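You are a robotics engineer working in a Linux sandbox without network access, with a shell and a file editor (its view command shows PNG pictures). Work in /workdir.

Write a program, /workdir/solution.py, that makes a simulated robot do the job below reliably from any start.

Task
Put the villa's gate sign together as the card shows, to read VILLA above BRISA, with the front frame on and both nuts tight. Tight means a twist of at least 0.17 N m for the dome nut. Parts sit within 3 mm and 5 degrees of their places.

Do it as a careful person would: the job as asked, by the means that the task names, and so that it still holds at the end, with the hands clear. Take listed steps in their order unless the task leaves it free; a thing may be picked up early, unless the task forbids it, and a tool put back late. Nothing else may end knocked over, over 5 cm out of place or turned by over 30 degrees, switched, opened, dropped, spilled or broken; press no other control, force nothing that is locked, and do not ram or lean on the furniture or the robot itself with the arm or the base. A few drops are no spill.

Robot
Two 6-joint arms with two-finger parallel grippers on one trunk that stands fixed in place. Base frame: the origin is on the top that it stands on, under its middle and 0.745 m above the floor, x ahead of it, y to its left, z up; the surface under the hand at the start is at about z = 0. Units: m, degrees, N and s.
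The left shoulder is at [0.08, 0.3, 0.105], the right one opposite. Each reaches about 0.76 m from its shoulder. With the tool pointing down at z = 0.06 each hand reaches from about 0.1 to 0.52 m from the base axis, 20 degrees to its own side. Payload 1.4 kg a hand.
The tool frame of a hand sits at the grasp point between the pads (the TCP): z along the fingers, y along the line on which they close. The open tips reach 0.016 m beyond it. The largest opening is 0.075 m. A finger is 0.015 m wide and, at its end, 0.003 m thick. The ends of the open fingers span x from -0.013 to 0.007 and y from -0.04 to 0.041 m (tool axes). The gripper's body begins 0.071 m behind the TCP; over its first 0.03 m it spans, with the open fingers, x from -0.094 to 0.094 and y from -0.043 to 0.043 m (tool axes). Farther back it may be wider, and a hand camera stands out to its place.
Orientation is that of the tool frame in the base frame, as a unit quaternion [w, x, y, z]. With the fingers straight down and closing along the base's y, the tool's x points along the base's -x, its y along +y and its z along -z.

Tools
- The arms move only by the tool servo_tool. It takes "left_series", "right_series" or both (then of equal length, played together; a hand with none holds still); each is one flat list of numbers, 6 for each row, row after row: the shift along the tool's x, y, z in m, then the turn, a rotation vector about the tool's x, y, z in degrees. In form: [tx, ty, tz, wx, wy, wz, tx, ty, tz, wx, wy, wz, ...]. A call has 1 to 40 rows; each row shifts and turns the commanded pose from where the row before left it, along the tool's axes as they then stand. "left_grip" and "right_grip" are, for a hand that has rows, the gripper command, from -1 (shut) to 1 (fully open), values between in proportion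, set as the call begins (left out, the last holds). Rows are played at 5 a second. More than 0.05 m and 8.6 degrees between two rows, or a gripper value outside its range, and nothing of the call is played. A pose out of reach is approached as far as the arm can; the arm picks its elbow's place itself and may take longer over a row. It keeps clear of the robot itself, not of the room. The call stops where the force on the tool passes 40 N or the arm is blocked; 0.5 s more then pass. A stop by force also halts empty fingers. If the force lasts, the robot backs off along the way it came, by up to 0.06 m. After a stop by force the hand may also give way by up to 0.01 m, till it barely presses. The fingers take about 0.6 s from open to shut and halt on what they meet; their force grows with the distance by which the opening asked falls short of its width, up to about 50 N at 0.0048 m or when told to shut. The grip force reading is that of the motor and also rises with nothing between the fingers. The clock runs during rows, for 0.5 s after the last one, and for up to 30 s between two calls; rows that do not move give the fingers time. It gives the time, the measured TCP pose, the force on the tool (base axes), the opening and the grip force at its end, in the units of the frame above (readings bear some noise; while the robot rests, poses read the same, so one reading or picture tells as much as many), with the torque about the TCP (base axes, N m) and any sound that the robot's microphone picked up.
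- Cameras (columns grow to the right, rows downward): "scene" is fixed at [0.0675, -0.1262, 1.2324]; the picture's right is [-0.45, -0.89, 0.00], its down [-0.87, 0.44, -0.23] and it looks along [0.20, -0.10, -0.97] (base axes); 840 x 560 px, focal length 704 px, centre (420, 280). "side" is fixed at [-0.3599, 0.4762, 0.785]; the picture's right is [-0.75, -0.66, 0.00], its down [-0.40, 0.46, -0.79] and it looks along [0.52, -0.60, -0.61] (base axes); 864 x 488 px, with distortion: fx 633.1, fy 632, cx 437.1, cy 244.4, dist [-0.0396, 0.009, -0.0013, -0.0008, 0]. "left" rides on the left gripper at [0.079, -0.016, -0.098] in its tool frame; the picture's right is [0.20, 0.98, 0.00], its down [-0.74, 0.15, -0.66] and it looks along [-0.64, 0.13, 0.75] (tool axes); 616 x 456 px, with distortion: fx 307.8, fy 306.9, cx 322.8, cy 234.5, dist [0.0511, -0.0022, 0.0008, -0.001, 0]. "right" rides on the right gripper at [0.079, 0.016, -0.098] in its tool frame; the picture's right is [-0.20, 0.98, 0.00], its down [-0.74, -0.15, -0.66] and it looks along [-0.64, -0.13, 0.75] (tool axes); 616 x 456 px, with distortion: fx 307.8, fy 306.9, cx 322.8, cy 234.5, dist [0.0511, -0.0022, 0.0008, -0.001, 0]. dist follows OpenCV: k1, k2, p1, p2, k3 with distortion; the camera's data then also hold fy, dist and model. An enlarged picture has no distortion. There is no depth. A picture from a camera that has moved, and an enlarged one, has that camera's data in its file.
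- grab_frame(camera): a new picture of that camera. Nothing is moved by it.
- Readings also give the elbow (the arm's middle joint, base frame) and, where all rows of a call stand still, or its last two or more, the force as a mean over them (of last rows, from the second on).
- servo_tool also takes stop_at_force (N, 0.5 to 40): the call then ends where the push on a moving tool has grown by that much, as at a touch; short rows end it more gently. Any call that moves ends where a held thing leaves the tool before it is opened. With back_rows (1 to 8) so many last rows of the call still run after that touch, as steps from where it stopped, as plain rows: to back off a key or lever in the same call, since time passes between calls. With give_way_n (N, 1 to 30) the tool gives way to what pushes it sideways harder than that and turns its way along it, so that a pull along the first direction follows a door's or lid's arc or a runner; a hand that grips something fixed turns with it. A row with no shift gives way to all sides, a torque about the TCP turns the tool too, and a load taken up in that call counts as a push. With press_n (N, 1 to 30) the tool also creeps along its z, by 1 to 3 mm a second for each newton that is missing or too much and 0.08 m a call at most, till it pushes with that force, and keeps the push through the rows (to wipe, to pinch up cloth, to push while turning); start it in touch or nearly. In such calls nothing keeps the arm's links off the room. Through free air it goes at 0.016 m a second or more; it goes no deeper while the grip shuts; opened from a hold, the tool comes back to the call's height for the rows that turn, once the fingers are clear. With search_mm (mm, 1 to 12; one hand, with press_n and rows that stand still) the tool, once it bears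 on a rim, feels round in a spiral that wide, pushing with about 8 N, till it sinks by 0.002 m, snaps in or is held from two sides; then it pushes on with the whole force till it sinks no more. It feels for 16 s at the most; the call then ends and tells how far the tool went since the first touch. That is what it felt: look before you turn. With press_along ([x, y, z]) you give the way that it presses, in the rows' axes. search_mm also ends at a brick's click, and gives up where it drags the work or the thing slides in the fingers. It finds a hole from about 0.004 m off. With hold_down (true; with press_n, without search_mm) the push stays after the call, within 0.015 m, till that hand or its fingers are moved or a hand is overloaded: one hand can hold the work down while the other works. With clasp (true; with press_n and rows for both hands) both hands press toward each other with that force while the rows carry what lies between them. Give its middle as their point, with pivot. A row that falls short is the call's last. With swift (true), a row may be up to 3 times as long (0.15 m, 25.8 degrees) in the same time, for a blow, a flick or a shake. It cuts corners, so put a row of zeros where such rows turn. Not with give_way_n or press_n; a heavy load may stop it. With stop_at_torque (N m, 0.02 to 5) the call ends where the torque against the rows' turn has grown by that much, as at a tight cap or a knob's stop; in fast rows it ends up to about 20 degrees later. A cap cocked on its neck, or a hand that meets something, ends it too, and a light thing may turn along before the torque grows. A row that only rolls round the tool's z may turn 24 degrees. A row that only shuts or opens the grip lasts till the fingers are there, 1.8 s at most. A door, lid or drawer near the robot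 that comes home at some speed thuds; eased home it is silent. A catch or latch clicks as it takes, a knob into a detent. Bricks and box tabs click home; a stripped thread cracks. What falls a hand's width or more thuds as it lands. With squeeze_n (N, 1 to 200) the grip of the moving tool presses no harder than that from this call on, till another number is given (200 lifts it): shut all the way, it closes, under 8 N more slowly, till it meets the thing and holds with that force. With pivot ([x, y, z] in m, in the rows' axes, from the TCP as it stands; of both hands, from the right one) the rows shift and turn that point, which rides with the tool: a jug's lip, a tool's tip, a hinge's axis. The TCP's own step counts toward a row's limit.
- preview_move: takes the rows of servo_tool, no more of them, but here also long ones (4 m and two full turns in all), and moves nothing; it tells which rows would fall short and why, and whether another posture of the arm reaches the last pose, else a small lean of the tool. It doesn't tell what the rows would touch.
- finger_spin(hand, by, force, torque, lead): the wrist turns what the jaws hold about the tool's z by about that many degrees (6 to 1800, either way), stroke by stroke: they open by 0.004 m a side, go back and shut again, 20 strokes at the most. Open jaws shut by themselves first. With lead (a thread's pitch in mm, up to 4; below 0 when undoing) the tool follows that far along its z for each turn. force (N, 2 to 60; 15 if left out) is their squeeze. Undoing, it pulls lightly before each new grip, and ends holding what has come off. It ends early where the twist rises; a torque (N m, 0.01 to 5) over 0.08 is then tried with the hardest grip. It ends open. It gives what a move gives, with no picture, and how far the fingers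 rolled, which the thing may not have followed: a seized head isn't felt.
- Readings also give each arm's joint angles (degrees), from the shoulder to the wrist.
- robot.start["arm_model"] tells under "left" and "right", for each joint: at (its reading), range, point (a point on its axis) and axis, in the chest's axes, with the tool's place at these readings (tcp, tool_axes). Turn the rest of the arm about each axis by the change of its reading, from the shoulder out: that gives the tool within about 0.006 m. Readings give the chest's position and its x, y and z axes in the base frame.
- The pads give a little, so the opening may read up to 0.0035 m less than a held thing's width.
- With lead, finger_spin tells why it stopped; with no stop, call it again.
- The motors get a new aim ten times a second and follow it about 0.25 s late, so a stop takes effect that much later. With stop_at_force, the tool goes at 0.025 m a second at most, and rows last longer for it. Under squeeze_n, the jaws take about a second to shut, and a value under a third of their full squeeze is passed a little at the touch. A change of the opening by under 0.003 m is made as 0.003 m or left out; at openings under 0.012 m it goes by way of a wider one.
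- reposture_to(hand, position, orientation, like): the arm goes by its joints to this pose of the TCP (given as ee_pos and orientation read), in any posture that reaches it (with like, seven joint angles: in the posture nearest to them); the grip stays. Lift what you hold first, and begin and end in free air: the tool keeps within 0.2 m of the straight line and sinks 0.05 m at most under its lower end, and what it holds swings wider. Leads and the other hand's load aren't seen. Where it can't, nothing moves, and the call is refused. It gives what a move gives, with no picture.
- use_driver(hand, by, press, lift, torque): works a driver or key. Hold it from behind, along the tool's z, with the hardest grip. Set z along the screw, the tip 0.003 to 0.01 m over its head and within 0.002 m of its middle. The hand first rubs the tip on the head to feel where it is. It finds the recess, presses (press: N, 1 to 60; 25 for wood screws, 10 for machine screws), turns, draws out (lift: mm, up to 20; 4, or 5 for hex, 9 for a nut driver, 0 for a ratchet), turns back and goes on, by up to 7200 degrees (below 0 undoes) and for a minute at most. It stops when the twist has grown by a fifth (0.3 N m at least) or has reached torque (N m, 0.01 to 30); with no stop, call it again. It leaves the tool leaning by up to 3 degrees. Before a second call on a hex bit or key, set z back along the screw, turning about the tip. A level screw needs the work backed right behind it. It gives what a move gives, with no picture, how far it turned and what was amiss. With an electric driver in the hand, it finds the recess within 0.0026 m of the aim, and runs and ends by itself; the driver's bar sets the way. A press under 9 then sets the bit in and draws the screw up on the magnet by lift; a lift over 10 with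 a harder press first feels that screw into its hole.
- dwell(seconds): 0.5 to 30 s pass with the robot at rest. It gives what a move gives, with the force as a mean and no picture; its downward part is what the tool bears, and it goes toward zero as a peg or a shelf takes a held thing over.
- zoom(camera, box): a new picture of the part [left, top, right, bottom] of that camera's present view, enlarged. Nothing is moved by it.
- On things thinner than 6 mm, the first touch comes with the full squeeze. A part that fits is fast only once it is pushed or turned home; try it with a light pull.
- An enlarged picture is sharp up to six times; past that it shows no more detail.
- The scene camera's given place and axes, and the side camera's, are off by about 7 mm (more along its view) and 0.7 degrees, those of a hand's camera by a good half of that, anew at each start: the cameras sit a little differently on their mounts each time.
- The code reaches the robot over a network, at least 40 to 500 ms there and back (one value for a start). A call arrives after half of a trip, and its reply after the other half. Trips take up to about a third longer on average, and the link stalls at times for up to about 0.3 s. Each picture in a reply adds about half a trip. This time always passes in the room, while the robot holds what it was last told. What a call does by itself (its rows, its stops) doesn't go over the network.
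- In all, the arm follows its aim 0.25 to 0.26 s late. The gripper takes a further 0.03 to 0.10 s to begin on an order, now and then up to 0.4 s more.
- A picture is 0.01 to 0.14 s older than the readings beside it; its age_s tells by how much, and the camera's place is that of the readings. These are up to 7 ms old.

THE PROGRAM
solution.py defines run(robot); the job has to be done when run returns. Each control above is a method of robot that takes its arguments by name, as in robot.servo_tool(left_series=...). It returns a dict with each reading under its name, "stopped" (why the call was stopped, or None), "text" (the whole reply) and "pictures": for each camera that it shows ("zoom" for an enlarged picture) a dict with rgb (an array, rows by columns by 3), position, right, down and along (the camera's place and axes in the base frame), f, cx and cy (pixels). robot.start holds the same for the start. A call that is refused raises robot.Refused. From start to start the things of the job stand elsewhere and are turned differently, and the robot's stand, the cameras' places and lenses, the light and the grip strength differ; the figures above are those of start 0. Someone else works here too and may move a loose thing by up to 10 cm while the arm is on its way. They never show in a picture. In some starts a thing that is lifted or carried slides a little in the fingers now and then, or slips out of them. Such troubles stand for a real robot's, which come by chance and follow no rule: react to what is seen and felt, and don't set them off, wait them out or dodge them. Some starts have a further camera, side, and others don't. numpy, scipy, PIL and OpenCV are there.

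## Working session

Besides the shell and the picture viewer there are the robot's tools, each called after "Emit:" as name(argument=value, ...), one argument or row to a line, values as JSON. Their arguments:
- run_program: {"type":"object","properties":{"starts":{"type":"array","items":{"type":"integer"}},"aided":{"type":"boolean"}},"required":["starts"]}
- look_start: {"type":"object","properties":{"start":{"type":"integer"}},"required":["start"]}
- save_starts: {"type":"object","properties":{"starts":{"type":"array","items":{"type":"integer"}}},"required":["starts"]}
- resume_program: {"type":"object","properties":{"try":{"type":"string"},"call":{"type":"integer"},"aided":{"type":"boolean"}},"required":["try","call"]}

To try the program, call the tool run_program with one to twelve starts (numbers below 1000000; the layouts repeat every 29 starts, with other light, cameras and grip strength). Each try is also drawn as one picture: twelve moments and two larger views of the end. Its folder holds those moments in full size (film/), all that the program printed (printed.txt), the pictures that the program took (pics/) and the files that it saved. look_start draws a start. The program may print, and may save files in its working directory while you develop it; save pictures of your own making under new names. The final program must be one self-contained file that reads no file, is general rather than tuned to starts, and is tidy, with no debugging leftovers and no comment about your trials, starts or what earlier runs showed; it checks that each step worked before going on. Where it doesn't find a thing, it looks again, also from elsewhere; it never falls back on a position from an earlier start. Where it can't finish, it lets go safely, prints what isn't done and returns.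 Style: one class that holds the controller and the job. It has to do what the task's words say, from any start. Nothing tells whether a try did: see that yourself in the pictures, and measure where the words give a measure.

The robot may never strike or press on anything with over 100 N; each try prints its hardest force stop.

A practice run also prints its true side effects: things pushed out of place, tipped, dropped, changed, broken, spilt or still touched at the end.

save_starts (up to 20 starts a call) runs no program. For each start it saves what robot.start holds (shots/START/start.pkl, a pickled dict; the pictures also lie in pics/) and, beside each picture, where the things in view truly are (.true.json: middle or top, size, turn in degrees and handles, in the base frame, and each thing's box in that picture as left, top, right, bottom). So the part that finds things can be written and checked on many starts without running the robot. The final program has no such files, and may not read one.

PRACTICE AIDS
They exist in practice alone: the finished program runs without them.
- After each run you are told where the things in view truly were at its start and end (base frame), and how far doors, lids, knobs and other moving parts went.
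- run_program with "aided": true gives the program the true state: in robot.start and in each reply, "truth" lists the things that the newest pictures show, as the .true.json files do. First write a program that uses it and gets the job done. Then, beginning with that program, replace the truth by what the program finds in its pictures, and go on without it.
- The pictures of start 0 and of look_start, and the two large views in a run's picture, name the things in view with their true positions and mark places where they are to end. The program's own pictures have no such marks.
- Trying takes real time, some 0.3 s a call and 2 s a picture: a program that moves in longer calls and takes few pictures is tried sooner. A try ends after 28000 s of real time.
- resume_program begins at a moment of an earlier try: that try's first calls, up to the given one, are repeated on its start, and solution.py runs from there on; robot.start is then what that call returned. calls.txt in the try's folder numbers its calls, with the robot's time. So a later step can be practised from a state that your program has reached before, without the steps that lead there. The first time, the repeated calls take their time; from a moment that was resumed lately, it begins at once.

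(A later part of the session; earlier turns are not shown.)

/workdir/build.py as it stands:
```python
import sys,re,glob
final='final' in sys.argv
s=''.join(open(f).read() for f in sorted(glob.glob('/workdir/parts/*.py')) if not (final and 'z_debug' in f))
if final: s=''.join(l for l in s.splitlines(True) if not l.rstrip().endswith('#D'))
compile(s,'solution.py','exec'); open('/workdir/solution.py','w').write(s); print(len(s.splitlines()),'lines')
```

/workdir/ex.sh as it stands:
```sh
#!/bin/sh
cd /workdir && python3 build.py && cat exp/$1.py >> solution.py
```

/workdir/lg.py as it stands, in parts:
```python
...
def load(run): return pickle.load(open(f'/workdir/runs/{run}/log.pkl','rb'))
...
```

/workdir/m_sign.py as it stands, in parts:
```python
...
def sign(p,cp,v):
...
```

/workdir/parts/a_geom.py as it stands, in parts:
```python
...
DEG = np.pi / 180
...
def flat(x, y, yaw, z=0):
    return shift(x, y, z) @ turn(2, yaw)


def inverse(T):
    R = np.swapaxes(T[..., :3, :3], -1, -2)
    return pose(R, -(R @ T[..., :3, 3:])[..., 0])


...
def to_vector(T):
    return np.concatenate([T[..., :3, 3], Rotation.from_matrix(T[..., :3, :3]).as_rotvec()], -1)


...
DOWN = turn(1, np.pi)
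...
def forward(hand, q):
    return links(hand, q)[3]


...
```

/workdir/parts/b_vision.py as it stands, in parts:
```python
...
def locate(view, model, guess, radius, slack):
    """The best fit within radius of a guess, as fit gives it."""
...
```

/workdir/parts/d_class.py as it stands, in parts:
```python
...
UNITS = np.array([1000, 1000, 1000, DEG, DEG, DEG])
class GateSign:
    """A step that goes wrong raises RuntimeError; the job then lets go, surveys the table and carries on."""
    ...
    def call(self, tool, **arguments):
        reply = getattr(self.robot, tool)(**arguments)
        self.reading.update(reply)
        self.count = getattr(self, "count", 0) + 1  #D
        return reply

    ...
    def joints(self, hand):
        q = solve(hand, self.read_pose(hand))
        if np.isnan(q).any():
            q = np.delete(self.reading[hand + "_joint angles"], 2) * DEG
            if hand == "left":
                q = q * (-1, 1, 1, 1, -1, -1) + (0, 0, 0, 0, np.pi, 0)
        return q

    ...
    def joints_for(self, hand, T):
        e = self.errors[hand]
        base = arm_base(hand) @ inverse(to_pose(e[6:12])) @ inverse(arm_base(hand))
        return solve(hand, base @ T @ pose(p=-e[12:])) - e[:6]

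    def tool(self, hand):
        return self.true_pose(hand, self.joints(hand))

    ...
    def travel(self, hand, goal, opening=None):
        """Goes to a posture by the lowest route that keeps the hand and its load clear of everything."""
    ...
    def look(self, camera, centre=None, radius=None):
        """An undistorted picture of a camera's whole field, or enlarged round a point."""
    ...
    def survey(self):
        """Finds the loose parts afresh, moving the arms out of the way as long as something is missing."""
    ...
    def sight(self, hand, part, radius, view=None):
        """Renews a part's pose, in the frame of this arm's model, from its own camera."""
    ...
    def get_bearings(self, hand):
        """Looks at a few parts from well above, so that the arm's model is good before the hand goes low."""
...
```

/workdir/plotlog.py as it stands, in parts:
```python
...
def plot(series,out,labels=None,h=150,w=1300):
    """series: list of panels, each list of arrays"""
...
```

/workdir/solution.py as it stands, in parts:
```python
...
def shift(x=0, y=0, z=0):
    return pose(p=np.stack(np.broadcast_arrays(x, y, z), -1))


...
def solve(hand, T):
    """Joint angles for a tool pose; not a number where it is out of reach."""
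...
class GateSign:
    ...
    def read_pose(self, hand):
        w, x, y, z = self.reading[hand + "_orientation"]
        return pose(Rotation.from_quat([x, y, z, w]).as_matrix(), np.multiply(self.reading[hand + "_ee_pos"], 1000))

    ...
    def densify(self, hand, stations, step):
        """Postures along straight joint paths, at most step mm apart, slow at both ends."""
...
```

View /workdir/view/a.png

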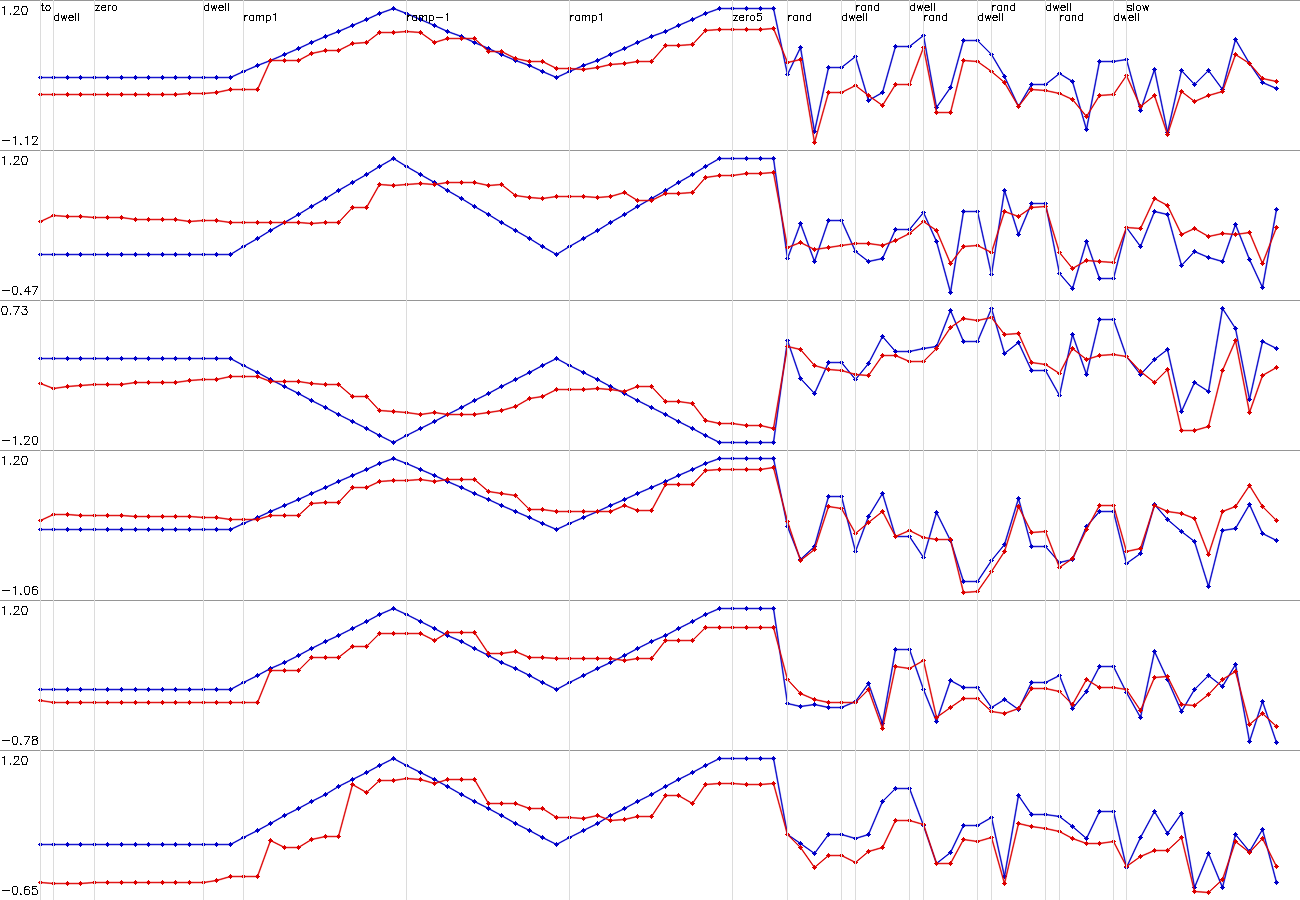

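```bash
cd /workdir && python3 - <<'EOF'
import pickle,numpy as np
from plotlog import plot
L=pickle.load(open('runs/009_start0/log.pkl','rb'))
c=np.degrees([e['cmd'] for e in L]); r=np.degrees([e['read'] for e in L]); w=np.delete(np.array([e['raw'] for e in L]),2,1)
plot([[c[:,j]-c[0,j],r[:,j]-c[0,j],w[:,j]-c[0,j]] for j in range(6)],'view/a.png',[e['tag'] for e in L])
print((r-w).std(0),(r-w).mean(0))
EOF
```

```text
[0.03643892 0.04771068 0.05831744 0.06446661 0.04136546 0.05261669] [-0.01220098  0.00442081 -0.00228122  0.00855578 -0.00229859  0.00907744]
```

View /workdir/view/a.png

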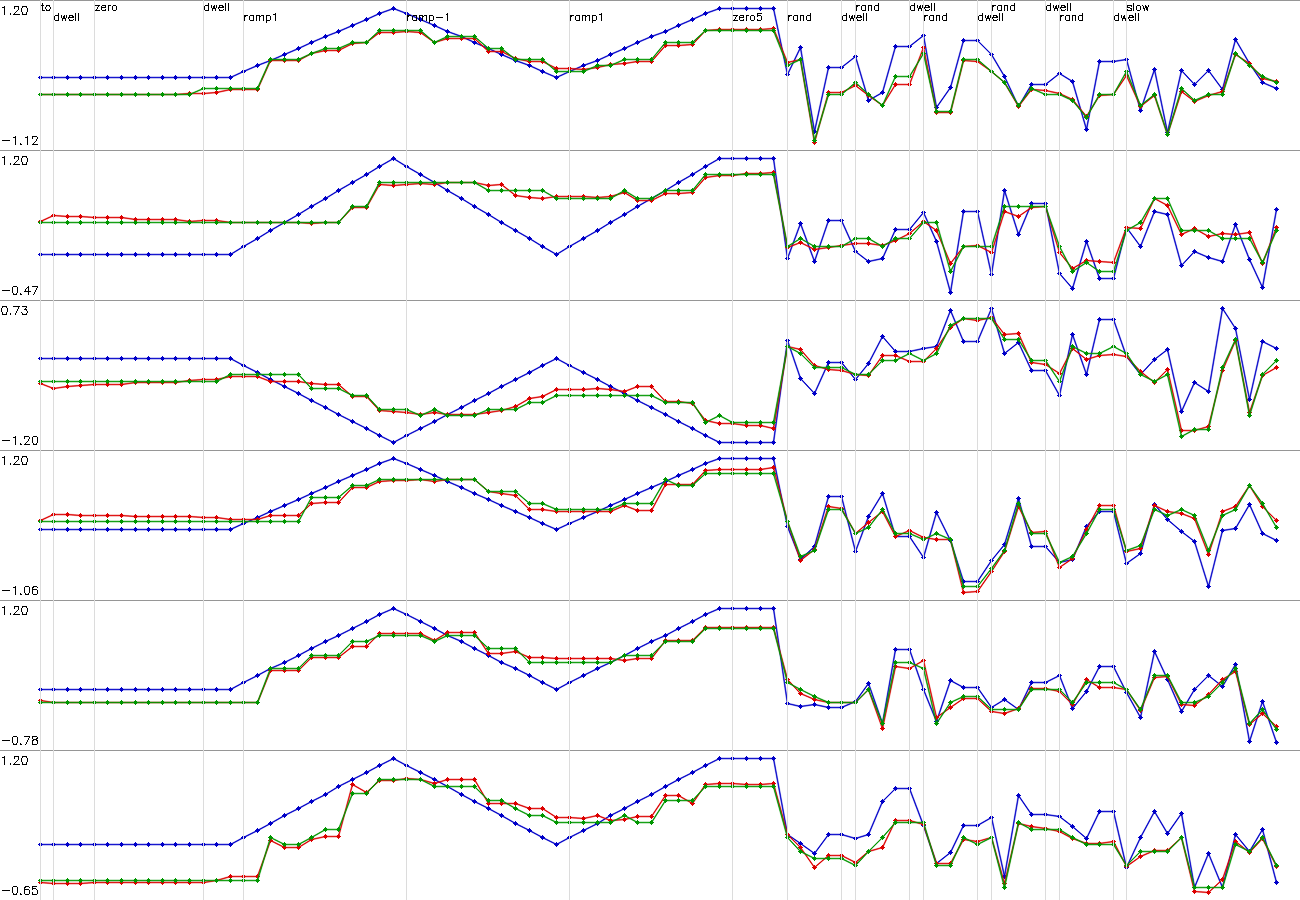

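```bash
cd /workdir && cat > exp/x2.py <<'EOF'

def run(robot):
    g = GateSign(robot); hand = 'right'; log = []
    g.note = lambda *a, **k: None
    g.survey(); g.get_bearings(hand)
    q0 = g.joints_for(hand, g.sign['pose'] @ flat(0, 0, 0, 45) @ DOWN)
    g.travel(hand, q0, 75); g.sight(hand, g.sign, 25)
    cmd = [forward(hand, q0)]
    def go(qs, tag, **kw):
        poses = np.concatenate([cmd[0][None], forward(hand, np.array(qs))])
        rows = to_vector(inverse(poses[:-1]) @ poses[1:]) / UNITS
        r = g.call('servo_tool', right_series=rows.ravel().tolist(), **kw); cmd[0] = poses[-1]
        view = g.look(hand)
        T, share, n = locate(view, sign_edges, g.sign['pose'], 4, (4, 4, 4, 1, 1, 1))
        true = g.sign['pose'] @ inverse(T) @ g.tool(hand)
        log.append(dict(tag=tag, cmd=np.array(qs[-1]), read=g.joints(hand), true=g.joints_for(hand, true), share=share, t=r['clock'], f=r['right_force']))
    rng = np.random.default_rng(0)
    d = np.array([1, -1, -1, 1, 1, 1]) * DEG
    profiles = dict(A=[.5, 1, 1, 0, 0], B=[.7, 1.5, 1.5, 1.125, .75, .375, 0, 0], C=[.7, 1.5, 1.5, .8, .4, .2, .1, .05, 0, 0],
                    D=[1.2, -.9, .65, -.45, .3, -.2, .1, 0, 0], E=np.repeat([1.1, -.8, .6, -.45, .33, -.22, .1, 0], 2))
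    for tag, p in profiles.items():
        for i in range(14):
            q = q0 + rng.normal(0, .2, 6) * DEG
            go([q + a * d for a in p], tag)
    pickle.dump(log, open('log.pkl', 'wb'))
EOF
./ex.sh x2
```

```text
1251 lines
```

Emit:
run_program(
  starts=[0],
  aided=true,
)

```text
start 0: the program ran to its end; ended at 241 s after 167 calls; force stops 0; side effects: none; picture: runs/010_start0/film.png
truly, at the start (base frame, m): letter tile middle [0.096, -0.519, 0.005], turned -89.0 degrees; letter tile middle [0.446, 0.086, 0.005], turned -62.0 degrees; letter tile middle [0.12, -0.642, 0.005], turned -82.0 degrees; letter tile middle [0.318, 0.033, 0.005], turned -40.0 degrees; letter tile middle [0.184, -0.385, 0.005], turned -114.0 degrees; letter tile middle [0.182, -0.077, 0.005], turned 146.0 degrees; letter tile middle [0.482, -0.333, 0.005], turned -128.0 degrees; letter tile middle [0.33, -0.512, 0.005], turned 163.0 degrees; letter tile middle [0.086, 0.0, 0.005], turned 173.0 degrees; letter tile middle [0.45, -0.004, 0.005], turned 9.0 degrees; front frame middle [0.514, -0.538, 0.017], turned -94.0 degrees; dome nut middle [0.49, -0.136, 0.009], turned 3.0 degrees; dome nut middle [0.539, -0.016, 0.009], turned -134.0 degrees; clay flower pot middle [0.435, 0.25, 0.043], turned -90.0 degrees; sign back middle [0.334, -0.25, 0.013], turned -90.0 degrees; frame rest middle [0.514, -0.538, 0.007], turned -94.0 degrees
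truly, at the end (base frame, m): letter tile middle [0.096, -0.519, 0.005], turned -89.0 degrees; letter tile middle [0.446, 0.086, 0.005], turned -62.0 degrees; letter tile middle [0.12, -0.642, 0.005], turned -82.0 degrees; letter tile middle [0.318, 0.033, 0.005], turned -40.0 degrees; letter tile middle [0.184, -0.385, 0.005], turned -114.0 degrees; letter tile middle [0.182, -0.077, 0.005], turned 146.0 degrees; letter tile middle [0.482, -0.333, 0.005], turned -128.0 degrees; letter tile middle [0.33, -0.512, 0.005], turned 163.0 degrees; letter tile middle [0.086, 0.0, 0.005], turned 173.0 degrees; letter tile middle [0.45, -0.004, 0.005], turned 9.0 degrees; front frame middle [0.514, -0.538, 0.017], turned -94.0 degrees; dome nut middle [0.49, -0.136, 0.009], turned 3.0 degrees; dome nut middle [0.539, -0.016, 0.009], turned -134.0 degrees; sign back middle [0.334, -0.25, 0.013], turned -90.0 degrees; frame rest middle [0.514, -0.538, 0.007], turned -94.0 degrees; sign card middle [0.689, -0.192, 0.133], turned -88.0 degrees
```

```bash
cd /workdir && cat > an2.py <<'EOF'
import pickle,numpy as np,sys
from plotlog import plot
import solution as S
np.set_printoptions(precision=2,suppress=True,linewidth=200)
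L=pickle.load(open(f'runs/{sys.argv[1]}/log.pkl','rb'))
c=np.degrees([e['cmd'] for e in L]); r=np.degrees([e['read'] for e in L]); t=np.degrees([e['true'] for e in L]); tags=np.array([e['tag'] for e in L])
tip=lambda q:(S.forward('right',np.radians(q))@S.shift(z=16))[:,:3,3]
for tag in dict.fromkeys(tags):
    m=tags==tag
    print(tag,'read-cmd mean',(r-c)[m].mean(0),'sd',(r-c)[m].std(0),'tip',(tip(r)-tip(c))[m].std(0))
    print('   true-read mean',(t-r)[m].mean(0),'sd',(t-r)[m].std(0),'tip',(tip(t)-tip(r))[m].std(0),'true-cmd tip',(tip(t)-tip(c))[m].std(0))
plot([[(r-c)[:,j],(t-c)[:,j]] for j in range(6)],'view/a.png',list(tags))
EOF
python3 an2.py 010_start0
```

```text
A read-cmd mean [-0.31  0.06 -0.61  0.08 -0.08  0.23] sd [0.14 0.14 0.16 0.12 0.13 0.2 ] tip [0.69 0.4  0.62]
   true-read mean [ 0.49 -0.04 -0.02  0.03  0.14  0.19] sd [0.13 0.06 0.08 0.06 0.08 0.09] tip [0.26 0.36 0.21] true-cmd tip [0.7  0.53 0.68]
B read-cmd mean [-0.3   0.12 -0.59  0.13 -0.02  0.26] sd [0.19 0.15 0.14 0.12 0.12 0.18] tip [0.43 0.7  0.62]
   true-read mean [ 0.45 -0.03 -0.03  0.02  0.12  0.16] sd [0.14 0.07 0.08 0.07 0.11 0.13] tip [0.11 0.32 0.1 ] true-cmd tip [0.43 0.86 0.68]
C read-cmd mean [-0.32  0.31 -0.73 -0.03  0.09  0.22] sd [0.14 0.15 0.1  0.1  0.13 0.23] tip [0.36 0.56 0.7 ]
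   true-read mean [ 0.47 -0.02 -0.03  0.04  0.14  0.18] sd [0.13 0.04 0.04 0.04 0.1  0.12] tip [0.12 0.3  0.13] true-cmd tip [0.34 0.72 0.73]
D read-cmd mean [-0.58  0.76 -0.52 -0.36 -0.37  0.01] sd [0.13 0.08 0.14 0.17 0.09 0.18] tip [0.52 0.49 0.52]
   true-read mean [ 0.4  -0.05 -0.02  0.02  0.13  0.22] sd [0.12 0.07 0.07 0.06 0.08 0.08] tip [0.14 0.34 0.09] true-cmd tip [0.5  0.58 0.53]
E read-cmd mean [-0.43  0.9  -0.46 -0.52 -0.35  0.19] sd [0.13 0.14 0.11 0.16 0.1  0.2 ] tip [0.47 0.54 0.42]
   true-read mean [ 0.34 -0.05 -0.01  0.02  0.13  0.19] sd [0.18 0.06 0.06 0.06 0.09 0.12] tip [0.15 0.57 0.11] true-cmd tip [0.41 0.59 0.4 ]
```

View /workdir/view/a.png

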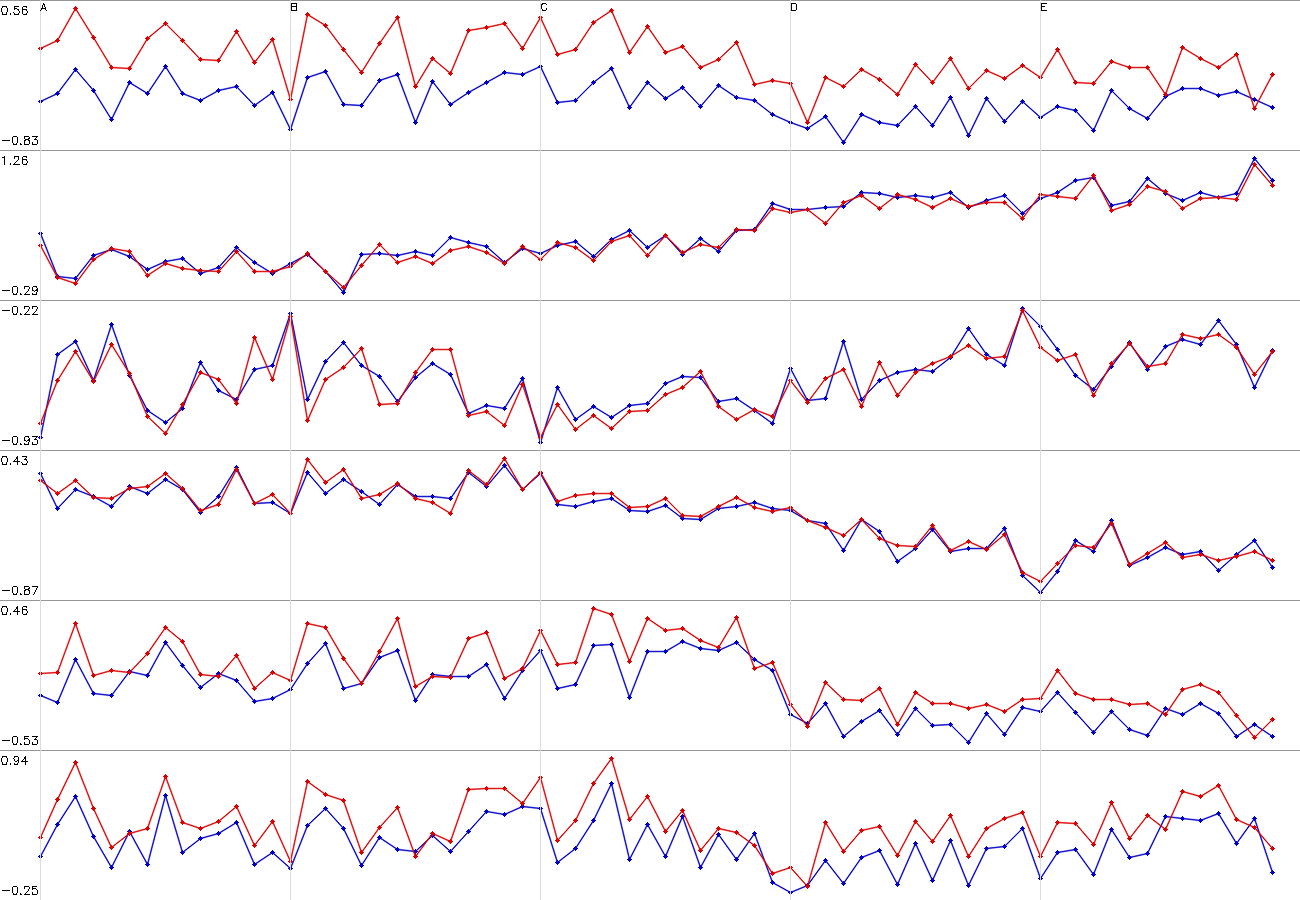

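```bash
cd /workdir && python3 - <<'EOF'
import pickle,numpy as np,sys
from plotlog import plot
import solution as S
np.set_printoptions(precision=2,suppress=True,linewidth=200)
L=pickle.load(open(f'runs/010_start0/log.pkl','rb'))
c=np.degrees([e['cmd'] for e in L]); r=np.degrees([e['read'] for e in L]); t=np.degrees([e['true'] for e in L]); tags=np.array([e['tag'] for e in L])
def dt(x):
    x=x.copy()
    for tag in set(tags):
        m=tags==tag; A=np.c_[np.ones(m.sum()),np.arange(m.sum())]; x[m]-=A@np.linalg.lstsq(A,x[m],rcond=None)[0]
    return x
e=dt(r-c); u=dt(c)
print('regress e on u\n',np.linalg.lstsq(u,e,rcond=None)[0]); print('corr e\n',np.corrcoef(e.T)); print(e.std(0))
print('autocorr',[np.corrcoef(e[1:,j],e[:-1,j])[0,1].round(2) for j in range(6)])
F=lambda q:S.forward('right',np.radians(q))
V=S.to_vector(S.inverse(F(c))@F(r))/(1,1,1,S.DEG,S.DEG,S.DEG); V=dt(V); print('cart sd',V.std(0)); print(np.corrcoef(V.T))
print('true-read vs e', [np.polyfit(e[:,j],dt(t-r)[:,j],1)[0].round(2) for j in range(6)])
print(np.round(r[:14],2))
EOF
```

```text
regress e on u
 [[-0.04  0.08 -0.04  0.07 -0.    0.06]
 [-0.03  0.17 -0.12  0.12 -0.05 -0.13]
 [-0.03 -0.04  0.01 -0.01 -0.01 -0.13]
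 [-0.04  0.09  0.02 -0.06  0.02 -0.05]
 [ 0.18  0.04 -0.14  0.08  0.12  0.18]
 [-0.09  0.    0.01 -0.12 -0.1  -0.24]]
corr e
 [[ 1.   -0.31 -0.24  0.32  0.76  0.78]
 [-0.31  1.   -0.5   0.17 -0.19 -0.33]
 [-0.24 -0.5   1.   -0.64 -0.14 -0.1 ]
 [ 0.32  0.17 -0.64  1.    0.16  0.31]
 [ 0.76 -0.19 -0.14  0.16  1.    0.64]
 [ 0.78 -0.33 -0.1   0.31  0.64  1.  ]]
[0.14 0.12 0.12 0.13 0.11 0.18]
autocorr [np.float64(-0.31), np.float64(0.0), np.float64(-0.0), np.float64(-0.11), np.float64(-0.1), np.float64(-0.24)]
cart sd [0.43 0.45 0.5  0.13 0.12 0.11]
[[ 1.    0.02 -0.51 -0.21 -0.37 -0.03]
 [ 0.02  1.   -0.26 -0.51 -0.07 -0.05]
 [-0.51 -0.26  1.    0.51  0.2  -0.04]
 [-0.21 -0.51  0.51  1.    0.18  0.02]
 [-0.37 -0.07  0.2   0.18  1.   -0.11]
 [-0.03 -0.05 -0.04  0.02 -0.11  1.  ]]
true-read vs e [np.float64(0.0), np.float64(-0.15), np.float64(-0.18), np.float64(-0.16), np.float64(-0.08), np.float64(-0.07)]
[[  1.71   3.21 119.94  59.33  91.38  91.98]
 [  2.02   2.92 120.11  58.72  91.31  92.2 ]
 [  1.54   2.68 120.07  59.01  91.64  92.38]
 [  1.88   3.19 120.09  59.37  91.37  92.16]
 [  1.67   3.07 120.27  58.81  91.39  91.86]
 [  1.68   2.93 120.11  59.3   91.7   92.2 ]
 [  1.63   2.79 120.11  59.41  91.38  92.14]
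 [  2.32   3.07 119.94  59.19  92.17  92.84]
 [  2.12   3.21 120.04  58.92  91.71  92.08]
 [  1.43   2.85 120.3   59.08  91.31  91.94]
 [  1.71   2.61 120.41  58.99  91.72  92.06]
 [  2.16   3.34 120.14  58.93  91.61  92.35]
 [  1.84   2.78 120.54  58.75  91.31  92.03]
 [  1.78   3.18 120.23  58.9   91.39  91.73]]
```

```bash
cd /workdir && cat > exp/x3.py <<'EOF'

def run(robot):
    g = GateSign(robot); hand = 'right'; log = []
    cmd = [g.read_pose(hand)]
    def go(qs, tag, **kw):
        poses = np.concatenate([cmd[0][None], forward(hand, np.array(qs))])
        rows = to_vector(inverse(poses[:-1]) @ poses[1:]) / UNITS
        r = g.call('servo_tool', right_series=rows.ravel().tolist(), **kw); cmd[0] = poses[-1]
        if tag: log.append(dict(tag=tag, cmd=np.array(qs[-1]), read=g.joints(hand), t=r['clock'], f=r['right_force']))
    T0 = flat(310, -230, 0, 90) @ DOWN
    q0 = solve(hand, T0)
    go(g.densify(hand, [g.joints(hand), q0], 20)[1:], None)
    d = np.array([1, -1, -1, 1, 1, 1]) * DEG
    for i in range(20): go([q0 + a * d for a in [.5, 1, 1, 0, 0]], 'same')
    for i in range(14):
        go([q0 + a * d for a in [.7, 1.5, 1.5, .5, .5]], None); go([q0, q0], 'split')
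    for i in range(14): go([q0 + a * d for a in [.5, 1, 1, 0, 0]], 'force', stop_at_force=30)
    for i in range(14): go([q0 + a * d for a in [.5, 1, 1, 0, 0, 0, 0, 0, 0, 0]], 'long')
    for i in range(30): go([solve(hand, shift(z=-.5 * i) @ T0)] * 2, 'z.5')
    go([q0, q0], None)
    for i in range(20): go([solve(hand, shift(z=-2 * i) @ T0)] * 2, 'z2')
    go([solve(hand, shift(z=-20) @ T0), q0, q0], None)
    for i in range(30): go([solve(hand, shift(z=-.15 * i, x=.15 * i, y=.15 * i) @ T0)] * 2, 'tiny')
    pickle.dump(log, open('log.pkl', 'wb'))
EOF
./ex.sh x3
cat > an3.py <<'EOF'
import pickle,numpy as np,sys
from plotlog import plot
import solution as S
np.set_printoptions(precision=2,suppress=True,linewidth=200)
L=pickle.load(open(f'runs/{sys.argv[1]}/log.pkl','rb'))
c=np.array([e['cmd'] for e in L]); r=np.array([e['read'] for e in L]); tags=np.array([e['tag'] for e in L])
V=S.to_vector(S.inverse(S.forward('right',c))@S.forward('right',r))/(1,1,1,S.DEG,S.DEG,S.DEG)
for tag in dict.fromkeys(tags):
    m=tags==tag; print(tag,V[m].mean(0),V[m].std(0),np.degrees(r-c)[m].std(0))
plot([[V[:,j]] for j in range(6)],'view/a.png',list(tags))
EOF
```

```text
1251 lines
```

Emit:
run_program(
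  starts=[0],
  aided=true,
)

```text
start 0: the program ran to its end; ended at 226 s after 159 calls; force stops 0; side effects: none; picture: runs/011_start0/film.png
truly, at the start (base frame, m): letter tile middle [0.096, -0.519, 0.005], turned -89.0 degrees; letter tile middle [0.446, 0.086, 0.005], turned -62.0 degrees; letter tile middle [0.12, -0.642, 0.005], turned -82.0 degrees; letter tile middle [0.318, 0.033, 0.005], turned -40.0 degrees; letter tile middle [0.184, -0.385, 0.005], turned -114.0 degrees; letter tile middle [0.182, -0.077, 0.005], turned 146.0 degrees; letter tile middle [0.482, -0.333, 0.005], turned -128.0 degrees; letter tile middle [0.33, -0.512, 0.005], turned 163.0 degrees; letter tile middle [0.086, 0.0, 0.005], turned 173.0 degrees; letter tile middle [0.45, -0.004, 0.005], turned 9.0 degrees; front frame middle [0.514, -0.538, 0.017], turned -94.0 degrees; dome nut middle [0.49, -0.136, 0.009], turned 3.0 degrees; dome nut middle [0.539, -0.016, 0.009], turned -134.0 degrees; clay flower pot middle [0.435, 0.25, 0.043], turned -90.0 degrees; sign back middle [0.334, -0.25, 0.013], turned -90.0 degrees; frame rest middle [0.514, -0.538, 0.007], turned -94.0 degrees
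truly, at the end (base frame, m): letter tile middle [0.096, -0.519, 0.005], turned -89.0 degrees; letter tile middle [0.446, 0.086, 0.005], turned -62.0 degrees; letter tile middle [0.12, -0.642, 0.005], turned -82.0 degrees; letter tile middle [0.318, 0.033, 0.005], turned -40.0 degrees; letter tile middle [0.184, -0.385, 0.005], turned -114.0 degrees; letter tile middle [0.182, -0.077, 0.005], turned 146.0 degrees; letter tile middle [0.482, -0.333, 0.005], turned -128.0 degrees; letter tile middle [0.33, -0.512, 0.005], turned 163.0 degrees; letter tile middle [0.086, 0.0, 0.005], turned 173.0 degrees; letter tile middle [0.45, -0.004, 0.005], turned 9.0 degrees; front frame middle [0.514, -0.538, 0.017], turned -94.0 degrees; dome nut middle [0.49, -0.136, 0.009], turned 3.0 degrees; dome nut middle [0.539, -0.016, 0.009], turned -134.0 degrees; sign back middle [0.334, -0.25, 0.013], turned -90.0 degrees; clay flower pot middle [0.435, 0.25, 0.043], turned -90.0 degrees; clay flower pot middle [0.695, 0.24, 0.055], turned -90.0 degrees
```

```bash
cd /workdir && python3 an3.py 011_start0
```

```text
same [ 0.43  0.31 -2.1   0.09 -0.38 -0.03] [0.54 0.45 0.64 0.13 0.17 0.15] [0.14 0.16 0.19 0.18 0.14 0.15]
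split [ 1.23  0.59 -2.29  0.24 -0.29 -0.02] [0.33 0.52 0.44 0.1  0.07 0.12] [0.13 0.11 0.11 0.1  0.1  0.17]
force [ 1.27  1.71 -2.83  0.16 -0.36 -0.07] [0.72 0.63 0.57 0.11 0.09 0.15] [0.16 0.14 0.19 0.15 0.11 0.19]
long [ 2.66  2.15 -2.99  0.1  -0.4  -0.09] [0.42 0.66 0.75 0.14 0.16 0.17] [0.15 0.16 0.21 0.22 0.13 0.16]
z.5 [ 2.75  2.14 -2.78  0.   -0.11 -0.15] [0.45 0.24 0.44 0.02 0.1  0.05] [0.05 0.09 0.15 0.12 0.02 0.06]
z2 [ 2.85  2.06 -3.    0.03 -0.03 -0.15] [0.46 0.23 1.3  0.05 0.18 0.05] [0.04 0.2  0.17 0.16 0.02 0.04]
tiny [ 4.38  0.94 -1.5   0.11  0.21 -0.15] [0.41 0.36 0.49 0.   0.11 0.05] [0.07 0.11 0.06 0.1  0.03 0.05]
```

View /workdir/view/a.png

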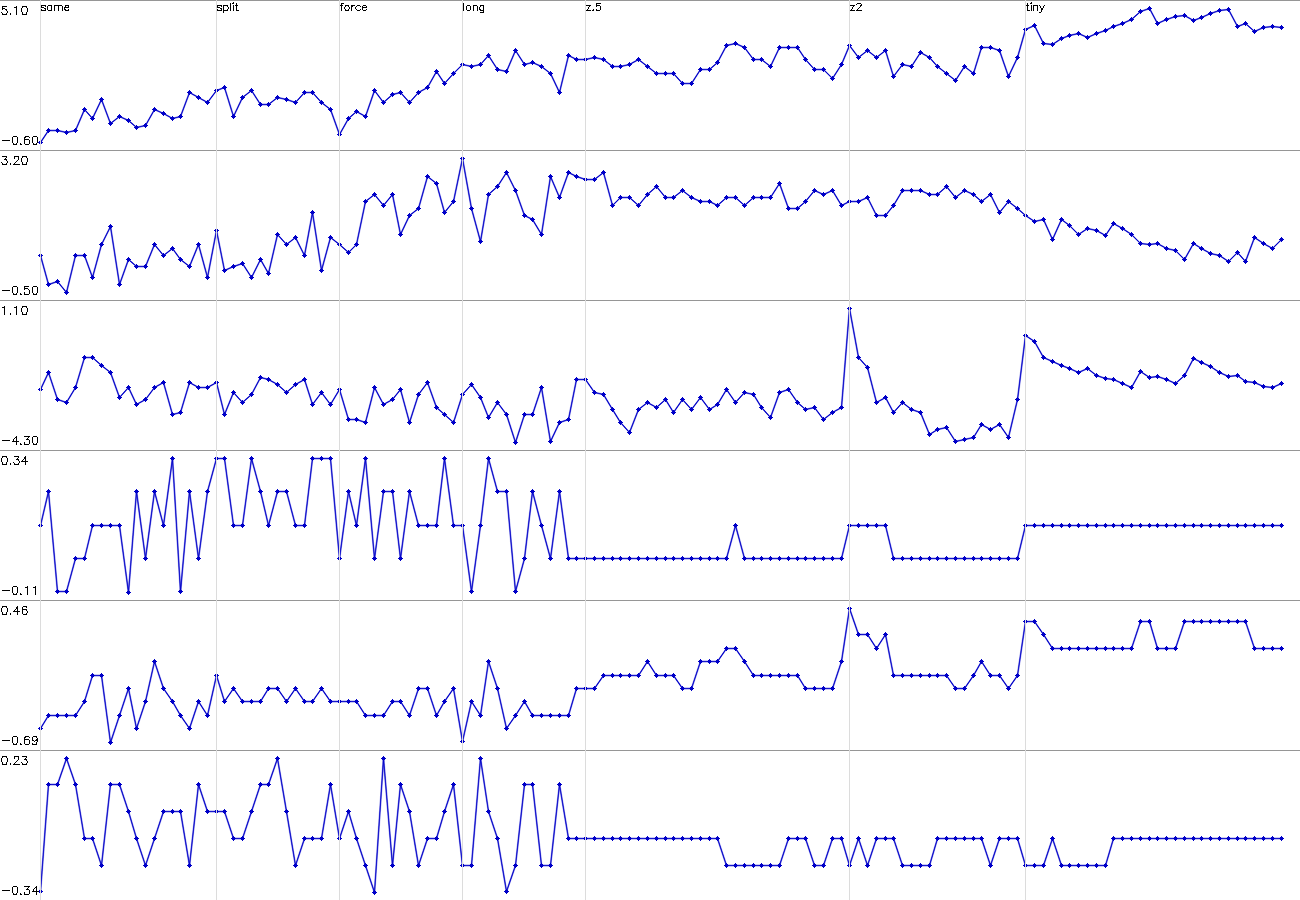

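```bash
cd /workdir && grep -v -E "steer|seen|stage" runs/008_start0/trace.txt | awk '!/hold tile changed|sight sign moved|sight tile moved/ || /changed.*[3-9]\.[0-9]+ .*\]/' | cut -c1-150 | tail -n +12
```

```text
54 68s gripped 57.0 force 49.9
57 72s slot (1, 0) low -61.20 high 61.20
57 72s travel right [ 33.   4. 114.  64.  91. -57.] routes 1 worst 0 rows 22
90 108s travel right [-142.   15.   72.   82.   90.    0.] routes 1 worst 0 rows 38
105 116s [63] survey: missing {}
105 116s == tile B at [ 296. -199.  -89.] right cost 1.0 grasp 58 0.0 to (1, 0)
105 116s travel right [ 33.   4. 115.  64.  91. -58.] routes 1 worst 0 rows 38
136 159s gripped 57.0 force 50.0
139 162s slot (1, 0) low -61.20 high 61.20
139 162s travel right [ 33.   4. 114.  65.  91. -58.] routes 1 worst 0 rows 2
170 192s travel right [-142.   15.   72.   82.   90.    0.] routes 1 worst 0 rows 38
185 201s [105] survey: missing {}
185 201s == tile B at [ 296. -200.  -90.] right cost 1.0 grasp 58 0.0 to (1, 0)
185 201s travel right [ 33.   4. 114.  64.  92. -57.] routes 1 worst 0 rows 38
212 240s gripped 56.9 force 49.6
215 243s slot (1, 0) low -61.20 high 61.20
215 243s travel right [ 33.   4. 114.  65.  91. -57.] routes 1 worst 0 rows 2
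252 279s travel right [-142.   15.   72.   82.   90.    0.] routes 1 worst 0 rows 38
267 288s [148] survey: missing {}
267 288s == tile B at [ 296. -198.  -90.] right cost 1.0 grasp 58 0.0 to (1, 0)
267 288s travel right [ 33.   4. 114.  64.  91. -57.] routes 1 worst 0 rows 38
281 315s gripped 56.9 force 50.6
284 319s slot (1, 0) low -61.20 high 61.20
284 319s travel right [ 33.   4. 114.  65.  91. -56.] routes 1 worst 0 rows 2
320 351s before release [ 1.32 -0.36  0.92 -0.14 -0.56  0.25] lift 0.4
324 356s [179] tile (1, 0) off [-0.25 -0.43  0.07  0.6   0.46 -0.05] 0.94 92
324 356s == tile A at [ 192. -392. -114.] right cost 1.2 grasp 58 0.0 to (1, 4)
324 356s travel right [-48. -21. 135.  69.  91.  66.] routes 1 worst 0 rows 34
338 377s gripped 56.9 force 49.7
341 380s slot (1, 4) low -31.15 high 61.20
341 380s travel right [-12.  -5. 123.  65.  92.  78.] routes 1 worst 0 rows 10
397 432s before release [-1.18 -0.5   1.53  0.27  0.44  0.06] lift 0.9
401 438s [220] tile (1, 4) off [ 0.01 -0.51  0.05 -0.44 -0.11 -0.11] 0.94 92
401 438s tile (1, 0) off [-0.25 -0.43 -0.    0.    0.   -0.05] 0.00 0
401 438s == tile V at [ 103. -527.  -89.] right cost 1.3 grasp 58 0.0 to (0, 0)
401 438s travel right [-79.   1. 118.  64.  92.  10.] routes 1 worst 0 rows 12
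424 462s gripped 56.9 force 50.1
427 465s slot (0, 0) low -61.20 high 61.20
427 465s travel right [ 13.  10. 107.  66.  92. 103.] routes 1 worst 0 rows 23
454 494s before release [ 2.07  1.77  3.55  0.57 -0.03 -0.82] lift 1.1
459 502s travel right [-142.   15.   72.   82.   90.    0.] routes 1 worst 0 rows 30
472 509s [258] survey: missing {}
472 509s == tile R at [ 492. -341. -128.] right cost 2.2 grasp 58 0.4 to (1, 1)
472 509s travel right [ -2.  39.  66.  74.  85. -54.] routes 1 worst 0 rows 32
514 560s gripped 57.0 force 50.1
517 563s slot (1, 1) low -31.15 high 30.91
517 563s travel right [ 22.  -3. 120.  63.  84. -68.] routes 1 worst 0 rows 14
538 585s before release [ 1.56  0.48  1.91  0.21 -0.04  0.17] lift 1.4
542 590s [288] tile (1, 1) off [ 1.    0.41  0.43  0.31 -2.35 -0.18] 0.91 89
542 590s tile (1, 0) off [ 0.56 -0.56  1.   -0.03 -1.41 -0.02] 0.90 88
542 590s tile (1, 4) off [ 0.01 -0.51 -0.   -0.    0.   -0.1 ] 0.00 0
542 590s == tile I at [ 338. -521.  163.] right cost 1.2 grasp 58 0.0 to (1, 2)
542 590s travel right [-34.  28.  83.  71.  92. -18.] routes 1 worst 0 rows 20
578 628s travel right [-142.   15.   72.   82.   90.    0.] routes 1 worst 0 rows 23
590 634s [311] survey: missing {}
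590 634s == tile I at [ 338. -521.  163.] right cost 1.2 grasp 58 0.0 to (1, 2)
590 634s travel right [-34.  28.  84.  71.  92. -18.] routes 1 worst 0 rows 23
619 670s gripped 56.9 force 49.8
622 674s slot (1, 2) low 0.55 high 30.91
622 674s travel right [ 22.  -2. 120.  65.  92. -69.] routes 1 worst 0 rows 20
664 715s before release [ 1.73 -0.05  1.74  0.05 -0.99 -0.41] lift 1.4
668 720s [348] tile (1, 2) off [ 1.92 -0.2   0.52 -0.1  -0.32 -0.29] 0.96 94
668 720s tile (1, 0) off [ 0.07 -0.5   0.77 -0.35 -1.39  0.03] 0.91 89
668 720s tile (1, 4) off [ 0.11 -0.43 -0.   -0.05 -0.07 -0.03] 0.95 77
668 720s tile (1, 1) off [ 0.71  0.54  0.32  0.66 -3.17 -0.51] 0.88 86
668 720s == tile A at [461. -11.   8.] right cost 5.1 grasp 58 1.8 to (0, 4)
668 720s travel right [38. 49. 49. 71. 99. 28.] routes 1 worst 0 rows 16
676 732s travel right [-142.   15.   72.   82.   90.    0.] routes 1 worst 0 rows 41
688 742s [364] survey: missing {}
688 742s == tile V at [ 363. -197.  -90.] right cost 1.1 grasp 58 0.0 to (0, 0)
688 742s travel right [ 28.  17. 100.  67.  92. -63.] routes 1 worst 0 rows 38
713 779s travel right [-142.   15.   72.   82.   90.    0.] routes 1 worst 0 rows 38
724 787s [381] survey: missing {}
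724 787s == tile A at [454. -83.   7.] right cost 2.4 grasp 58 0.4 to (0, 4)
724 787s travel right [30. 45. 54. 75. 95. 22.] routes 1 worst 0 rows 37
743 818s gripped 57.1 force 49.5
746 822s slot (0, 4) low -61.20 high 61.20
746 822s travel right [ -3.   8. 108.  65. 100.  86.] routes 1 worst 0 rows 18
```

```bash
cd /workdir && awk '$1>=668 && $1<=713' runs/008_start0/trace.txt | grep -v seen | cut -c1-150; awk '$1>=440 && $1<=459' runs/008_start0/trace.txt | grep -v seen | cut -c1-150
```

```text
668 720s [347] sight sign moved [ 1.44 -0.44  0.76  0.21 -0.28 -0.23] 0.92 97
668 720s [348] tile (1, 2) off [ 1.92 -0.2   0.52 -0.1  -0.32 -0.29] 0.96 94
668 720s tile (1, 0) off [ 0.07 -0.5   0.77 -0.35 -1.39  0.03] 0.91 89
668 720s tile (1, 4) off [ 0.11 -0.43 -0.   -0.05 -0.07 -0.03] 0.95 77
668 720s tile (1, 1) off [ 0.71  0.54  0.32  0.66 -3.17 -0.51] 0.88 86
668 720s == tile A at [461. -11.   8.] right cost 5.1 grasp 58 1.8 to (0, 4)
668 720s travel right [38. 49. 49. 71. 99. 28.] routes 1 worst 0 rows 16
670 725s [353] sight tile moved [-0.07 -0.07 -0.5   0.34 -0.48  0.22] 0.93 91
671 727s steer [-0.35  1.51  5.44 -7.16  0.04 -0.52] left [-0.1  -0.09  0.33  0.26 -0.15  0.04] 2.72
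672 728s steer [-0.1  -0.09  0.33  0.26 -0.15  0.04] left [ 0.06 -0.2  -0.02 -0.63  0.1   0.29] 3.93
673 729s steer [ 0.06 -0.2  -0.02 -0.63  0.1   0.29] left [-0.18 -0.1  -0.14  0.73 -0.37 -0.36] 2.98
674 729s [354] sight tile moved [0. 0. 0. 0. 0. 0.] 0.00 0
675 731s steer [-0.01  0.2  -3.54  3.34 -0.   -0.01] left [ 0.18 -0.18  0.56 -0.62  0.05  0.04] 1.85
676 732s steer [ 0.53 -1.54 -2.02  3.38  0.14  0.38] left [-0.18  0.4  -1.28  0.82  0.17  0.14] 3.34
676 732s travel right [-142.   15.   72.   82.   90.    0.] routes 1 worst 0 rows 41
688 742s [364] survey: missing {}
688 742s == tile V at [ 363. -197.  -90.] right cost 1.1 grasp 58 0.0 to (0, 0)
688 742s travel right [ 28.  17. 100.  67.  92. -63.] routes 1 worst 0 rows 38
690 756s [366] sight tile moved [-0.48 -0.44  2.35 -0.19  0.03  0.31] 0.95 93
691 758s steer [ 0.33  2.09  4.06 -6.17 -0.33 -0.25] left [-0.11 -0.14  0.77 -0.4  -0.   -0.11] 3.47
692 759s steer [-0.11 -0.14  0.77 -0.4  -0.   -0.11] left [ 0.06 -0.18  0.08 -0.03 -0.    0.07] 0.76
693 760s steer [ 0.06 -0.18  0.08 -0.03 -0.    0.07] left [ 0.03 -0.   -0.27  0.36  0.07  0.12] 1.20
694 760s [367] sight tile moved [ 0.36  0.5  -0.13  0.02  0.1  -0.19] 0.89 87
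694 760s stage 14: miss 1.21
695 762s steer [-0.1   1.03  1.72 -2.72 -0.01  0.17] left [ 0.07  0.54  0.59 -0.88  0.06  0.03] 5.37
696 763s steer [ 0.07  0.54  0.59 -0.88  0.06  0.03] left [ 0.01  0.59  0.49 -0.72  0.1  -0.04] 5.22
697 764s steer [ 0.01  0.59  0.49 -0.72  0.1  -0.04] left [-0.03  0.61  0.4  -0.62 -0.01 -0.08] 5.00
698 764s [368] sight tile moved [ 0.26  0.26 -0.76  0.13 -0.03 -0.18] 0.87 85
698 764s stage 0: miss 5.77
699 765s steer [-0.05  0.62  0.58 -0.91  0.08  0.08] left [ 0.02  0.53  0.64 -0.96 -0.06 -0.1 ] 5.60
700 766s steer [ 0.02  0.53  0.64 -0.96 -0.06 -0.1 ] left [-0.13  0.5   0.62 -0.96 -0.31 -0.17] 5.56
701 767s steer [-0.13  0.5   0.62 -0.96 -0.31 -0.17] left [-0.1   0.65  0.47 -0.73 -0.24 -0.29] 5.62
702 767s [369] sight tile moved [ 0.24  0.23 -0.42 -0.15  0.14 -0.17] 0.85 83
702 767s stage 0: miss 6.04
703 769s steer [-0.26  0.78  0.36 -0.69 -0.43 -0.29] left [ 0.03  0.66  0.49 -0.85  0.11  0.01] 5.55
704 770s steer [ 0.03  0.66  0.49 -0.85  0.11  0.01] left [-0.04  0.65  0.29 -0.79 -0.18 -0.07] 4.95
705 771s steer [-0.04  0.65  0.29 -0.79 -0.18 -0.07] left [-0.07  0.34  0.04 -0.63 -0.06 -0.1 ] 3.03
706 771s [370] sight tile moved [ 0.84 -2.32 -3.6  -0.4  -0.37  0.05] 0.87 85
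706 771s stage 0: miss 5.81
707 772s steer [ 0.07  0.63  0.59 -0.95  0.09 -0.01] left [-0.11  0.25  0.69 -1.16 -0.3   0.03] 4.60
708 773s steer [-0.11  0.25  0.69 -1.16 -0.3   0.03] left [-0.12  0.21  0.69 -1.15 -0.19  0.02] 4.29
709 774s steer [-0.12  0.21  0.69 -1.15 -0.19  0.02] left [-0.02  0.42  0.43 -0.88 -0.12 -0.03] 4.26
710 774s [371] sight tile moved [ 0.36 -0.94 -1.71 -0.4   0.01 -0.03] 0.92 90
710 774s stage 0: miss 5.93
712 777s steer [-0.01 -0.94 -2.08  3.03  0.   -0.01] left [-0.03 -0.83 -0.78  1.1   0.08 -0.04] 7.81
713 779s steer [-0.03 -2.17 -5.67  7.33  0.08 -0.04] left [ 0.18 -0.22  0.08  0.07 -0.16  0.17] 1.78
713 779s travel right [-142.   15.   72.   82.   90.    0.] routes 1 worst 0 rows 38
440 482s steer [-0.09  0.33 -0.41  0.13 -0.12 -0.02] left [-0.03  0.03  0.29 -0.51  0.27 -0.28] 1.85
441 482s [238] hold tile changed [ 0.06 -0.03 -0.03 -0.1   0.05 -0.07] 0.91 70
441 482s [239] sight sign moved [-0.21  0.22  0.18  0.02  0.08 -0.05] 0.93 94
441 482s stage 11: miss 1.61
442 484s steer [-0.   -0.03  0.31 -0.59  0.27 -0.27] left [ 0.23  0.04  0.18  0.1  -0.3   0.12] 2.90
443 485s steer [ 0.23  0.04  0.18  0.1  -0.3   0.12] left [-0.13 -0.12 -0.01 -0.12  0.17 -0.08] 1.62
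444 486s steer [-0.13 -0.12 -0.01 -0.12  0.17 -0.08] left [ 0.02 -0.1  -0.05  0.14 -0.22 -0.09] 1.23
445 486s [240] hold tile changed [ 0.01  0.03 -0.    0.03 -0.2   0.02] 0.92 71
445 486s [241] sight sign moved [ 0.98  0.15 -0.34  0.02 -0.1  -0.03] 0.90 91
445 486s stage 11: miss 0.57
446 487s steer [-0.22  0.31  0.79 -1.12 -0.33 -0.29] left [-0.08  0.02  0.05  0.16  0.36  0.03] 1.98
447 488s steer [-0.08  0.02  0.05  0.16  0.36  0.03] left [-0.   -0.   -0.23 -0.12 -0.42  0.09] 2.78
448 489s steer [-0.   -0.   -0.23 -0.12 -0.42  0.09] left [-0.04 -0.01 -0.02 -0.03  0.18 -0.26] 0.78
449 489s [242] hold tile changed [ 0.04 -0.01 -0.01 -0.05 -0.01 -0.06] 0.96 74
449 489s [243] sight sign moved [-0.12  0.05  0.22  0.11 -0.03 -0.08] 0.95 91
449 489s stage 6: miss 0.78
450 491s steer [ 0.01  0.19  0.66 -1.06  0.24 -0.19] left [-0.02  0.23  0.22  0.04 -0.01  0.28] 2.75
451 492s steer [-0.02  0.23  0.22  0.04 -0.01  0.28] left [ 0.07 -0.04  0.38 -0.17  0.07  0.04] 2.10
452 493s steer [ 0.63  0.16  0.32 -0.31  0.07  0.6 ] left [ 0.31  0.51 -0.14  0.2   0.07  0.13] 2.85
453 494s steer [ 0.31  0.51 -0.14  0.2   0.07  0.13] left [ 0.12  0.47 -0.08  0.04 -0.14 -0.39] 2.52
454 494s [244] hold tile changed [-0.04  0.02  0.03  0.05  0.03  0.04] 0.97 75
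454 494s [245] sight sign moved [-0.94 -0.29 -0.3  -0.07  0.03  0.35] 0.94 89
454 494s before release [ 2.07  1.77  3.55  0.57 -0.03 -0.82] lift 1.1
456 498s steer [-0.01 -1.1  -2.06  3.16 -0.   -0.01] left [-0.25 -1.11 -0.32 -0.58 -0.02 -0.05] 9.77
457 500s steer [-0.21 -3.1  -5.28  6.36 -0.01 -0.01] left [ 0.24 -0.17 -0.05  0.07  0.03  0.24] 1.64
458 501s steer [-0.   -0.16 -0.62  0.78 -0.   -0.  ] left [-0.17 -0.09 -0.16  0.25  0.   -0.17] 1.49
459 502s steer [-0.17 -0.09 -0.16  0.25  0.   -0.17] left [ 0.09  0.38 -0.28  0.15  0.02  0.09] 1.02
459 502s travel right [-142.   15.   72.   82.   90.    0.] routes 1 worst 0 rows 30
```

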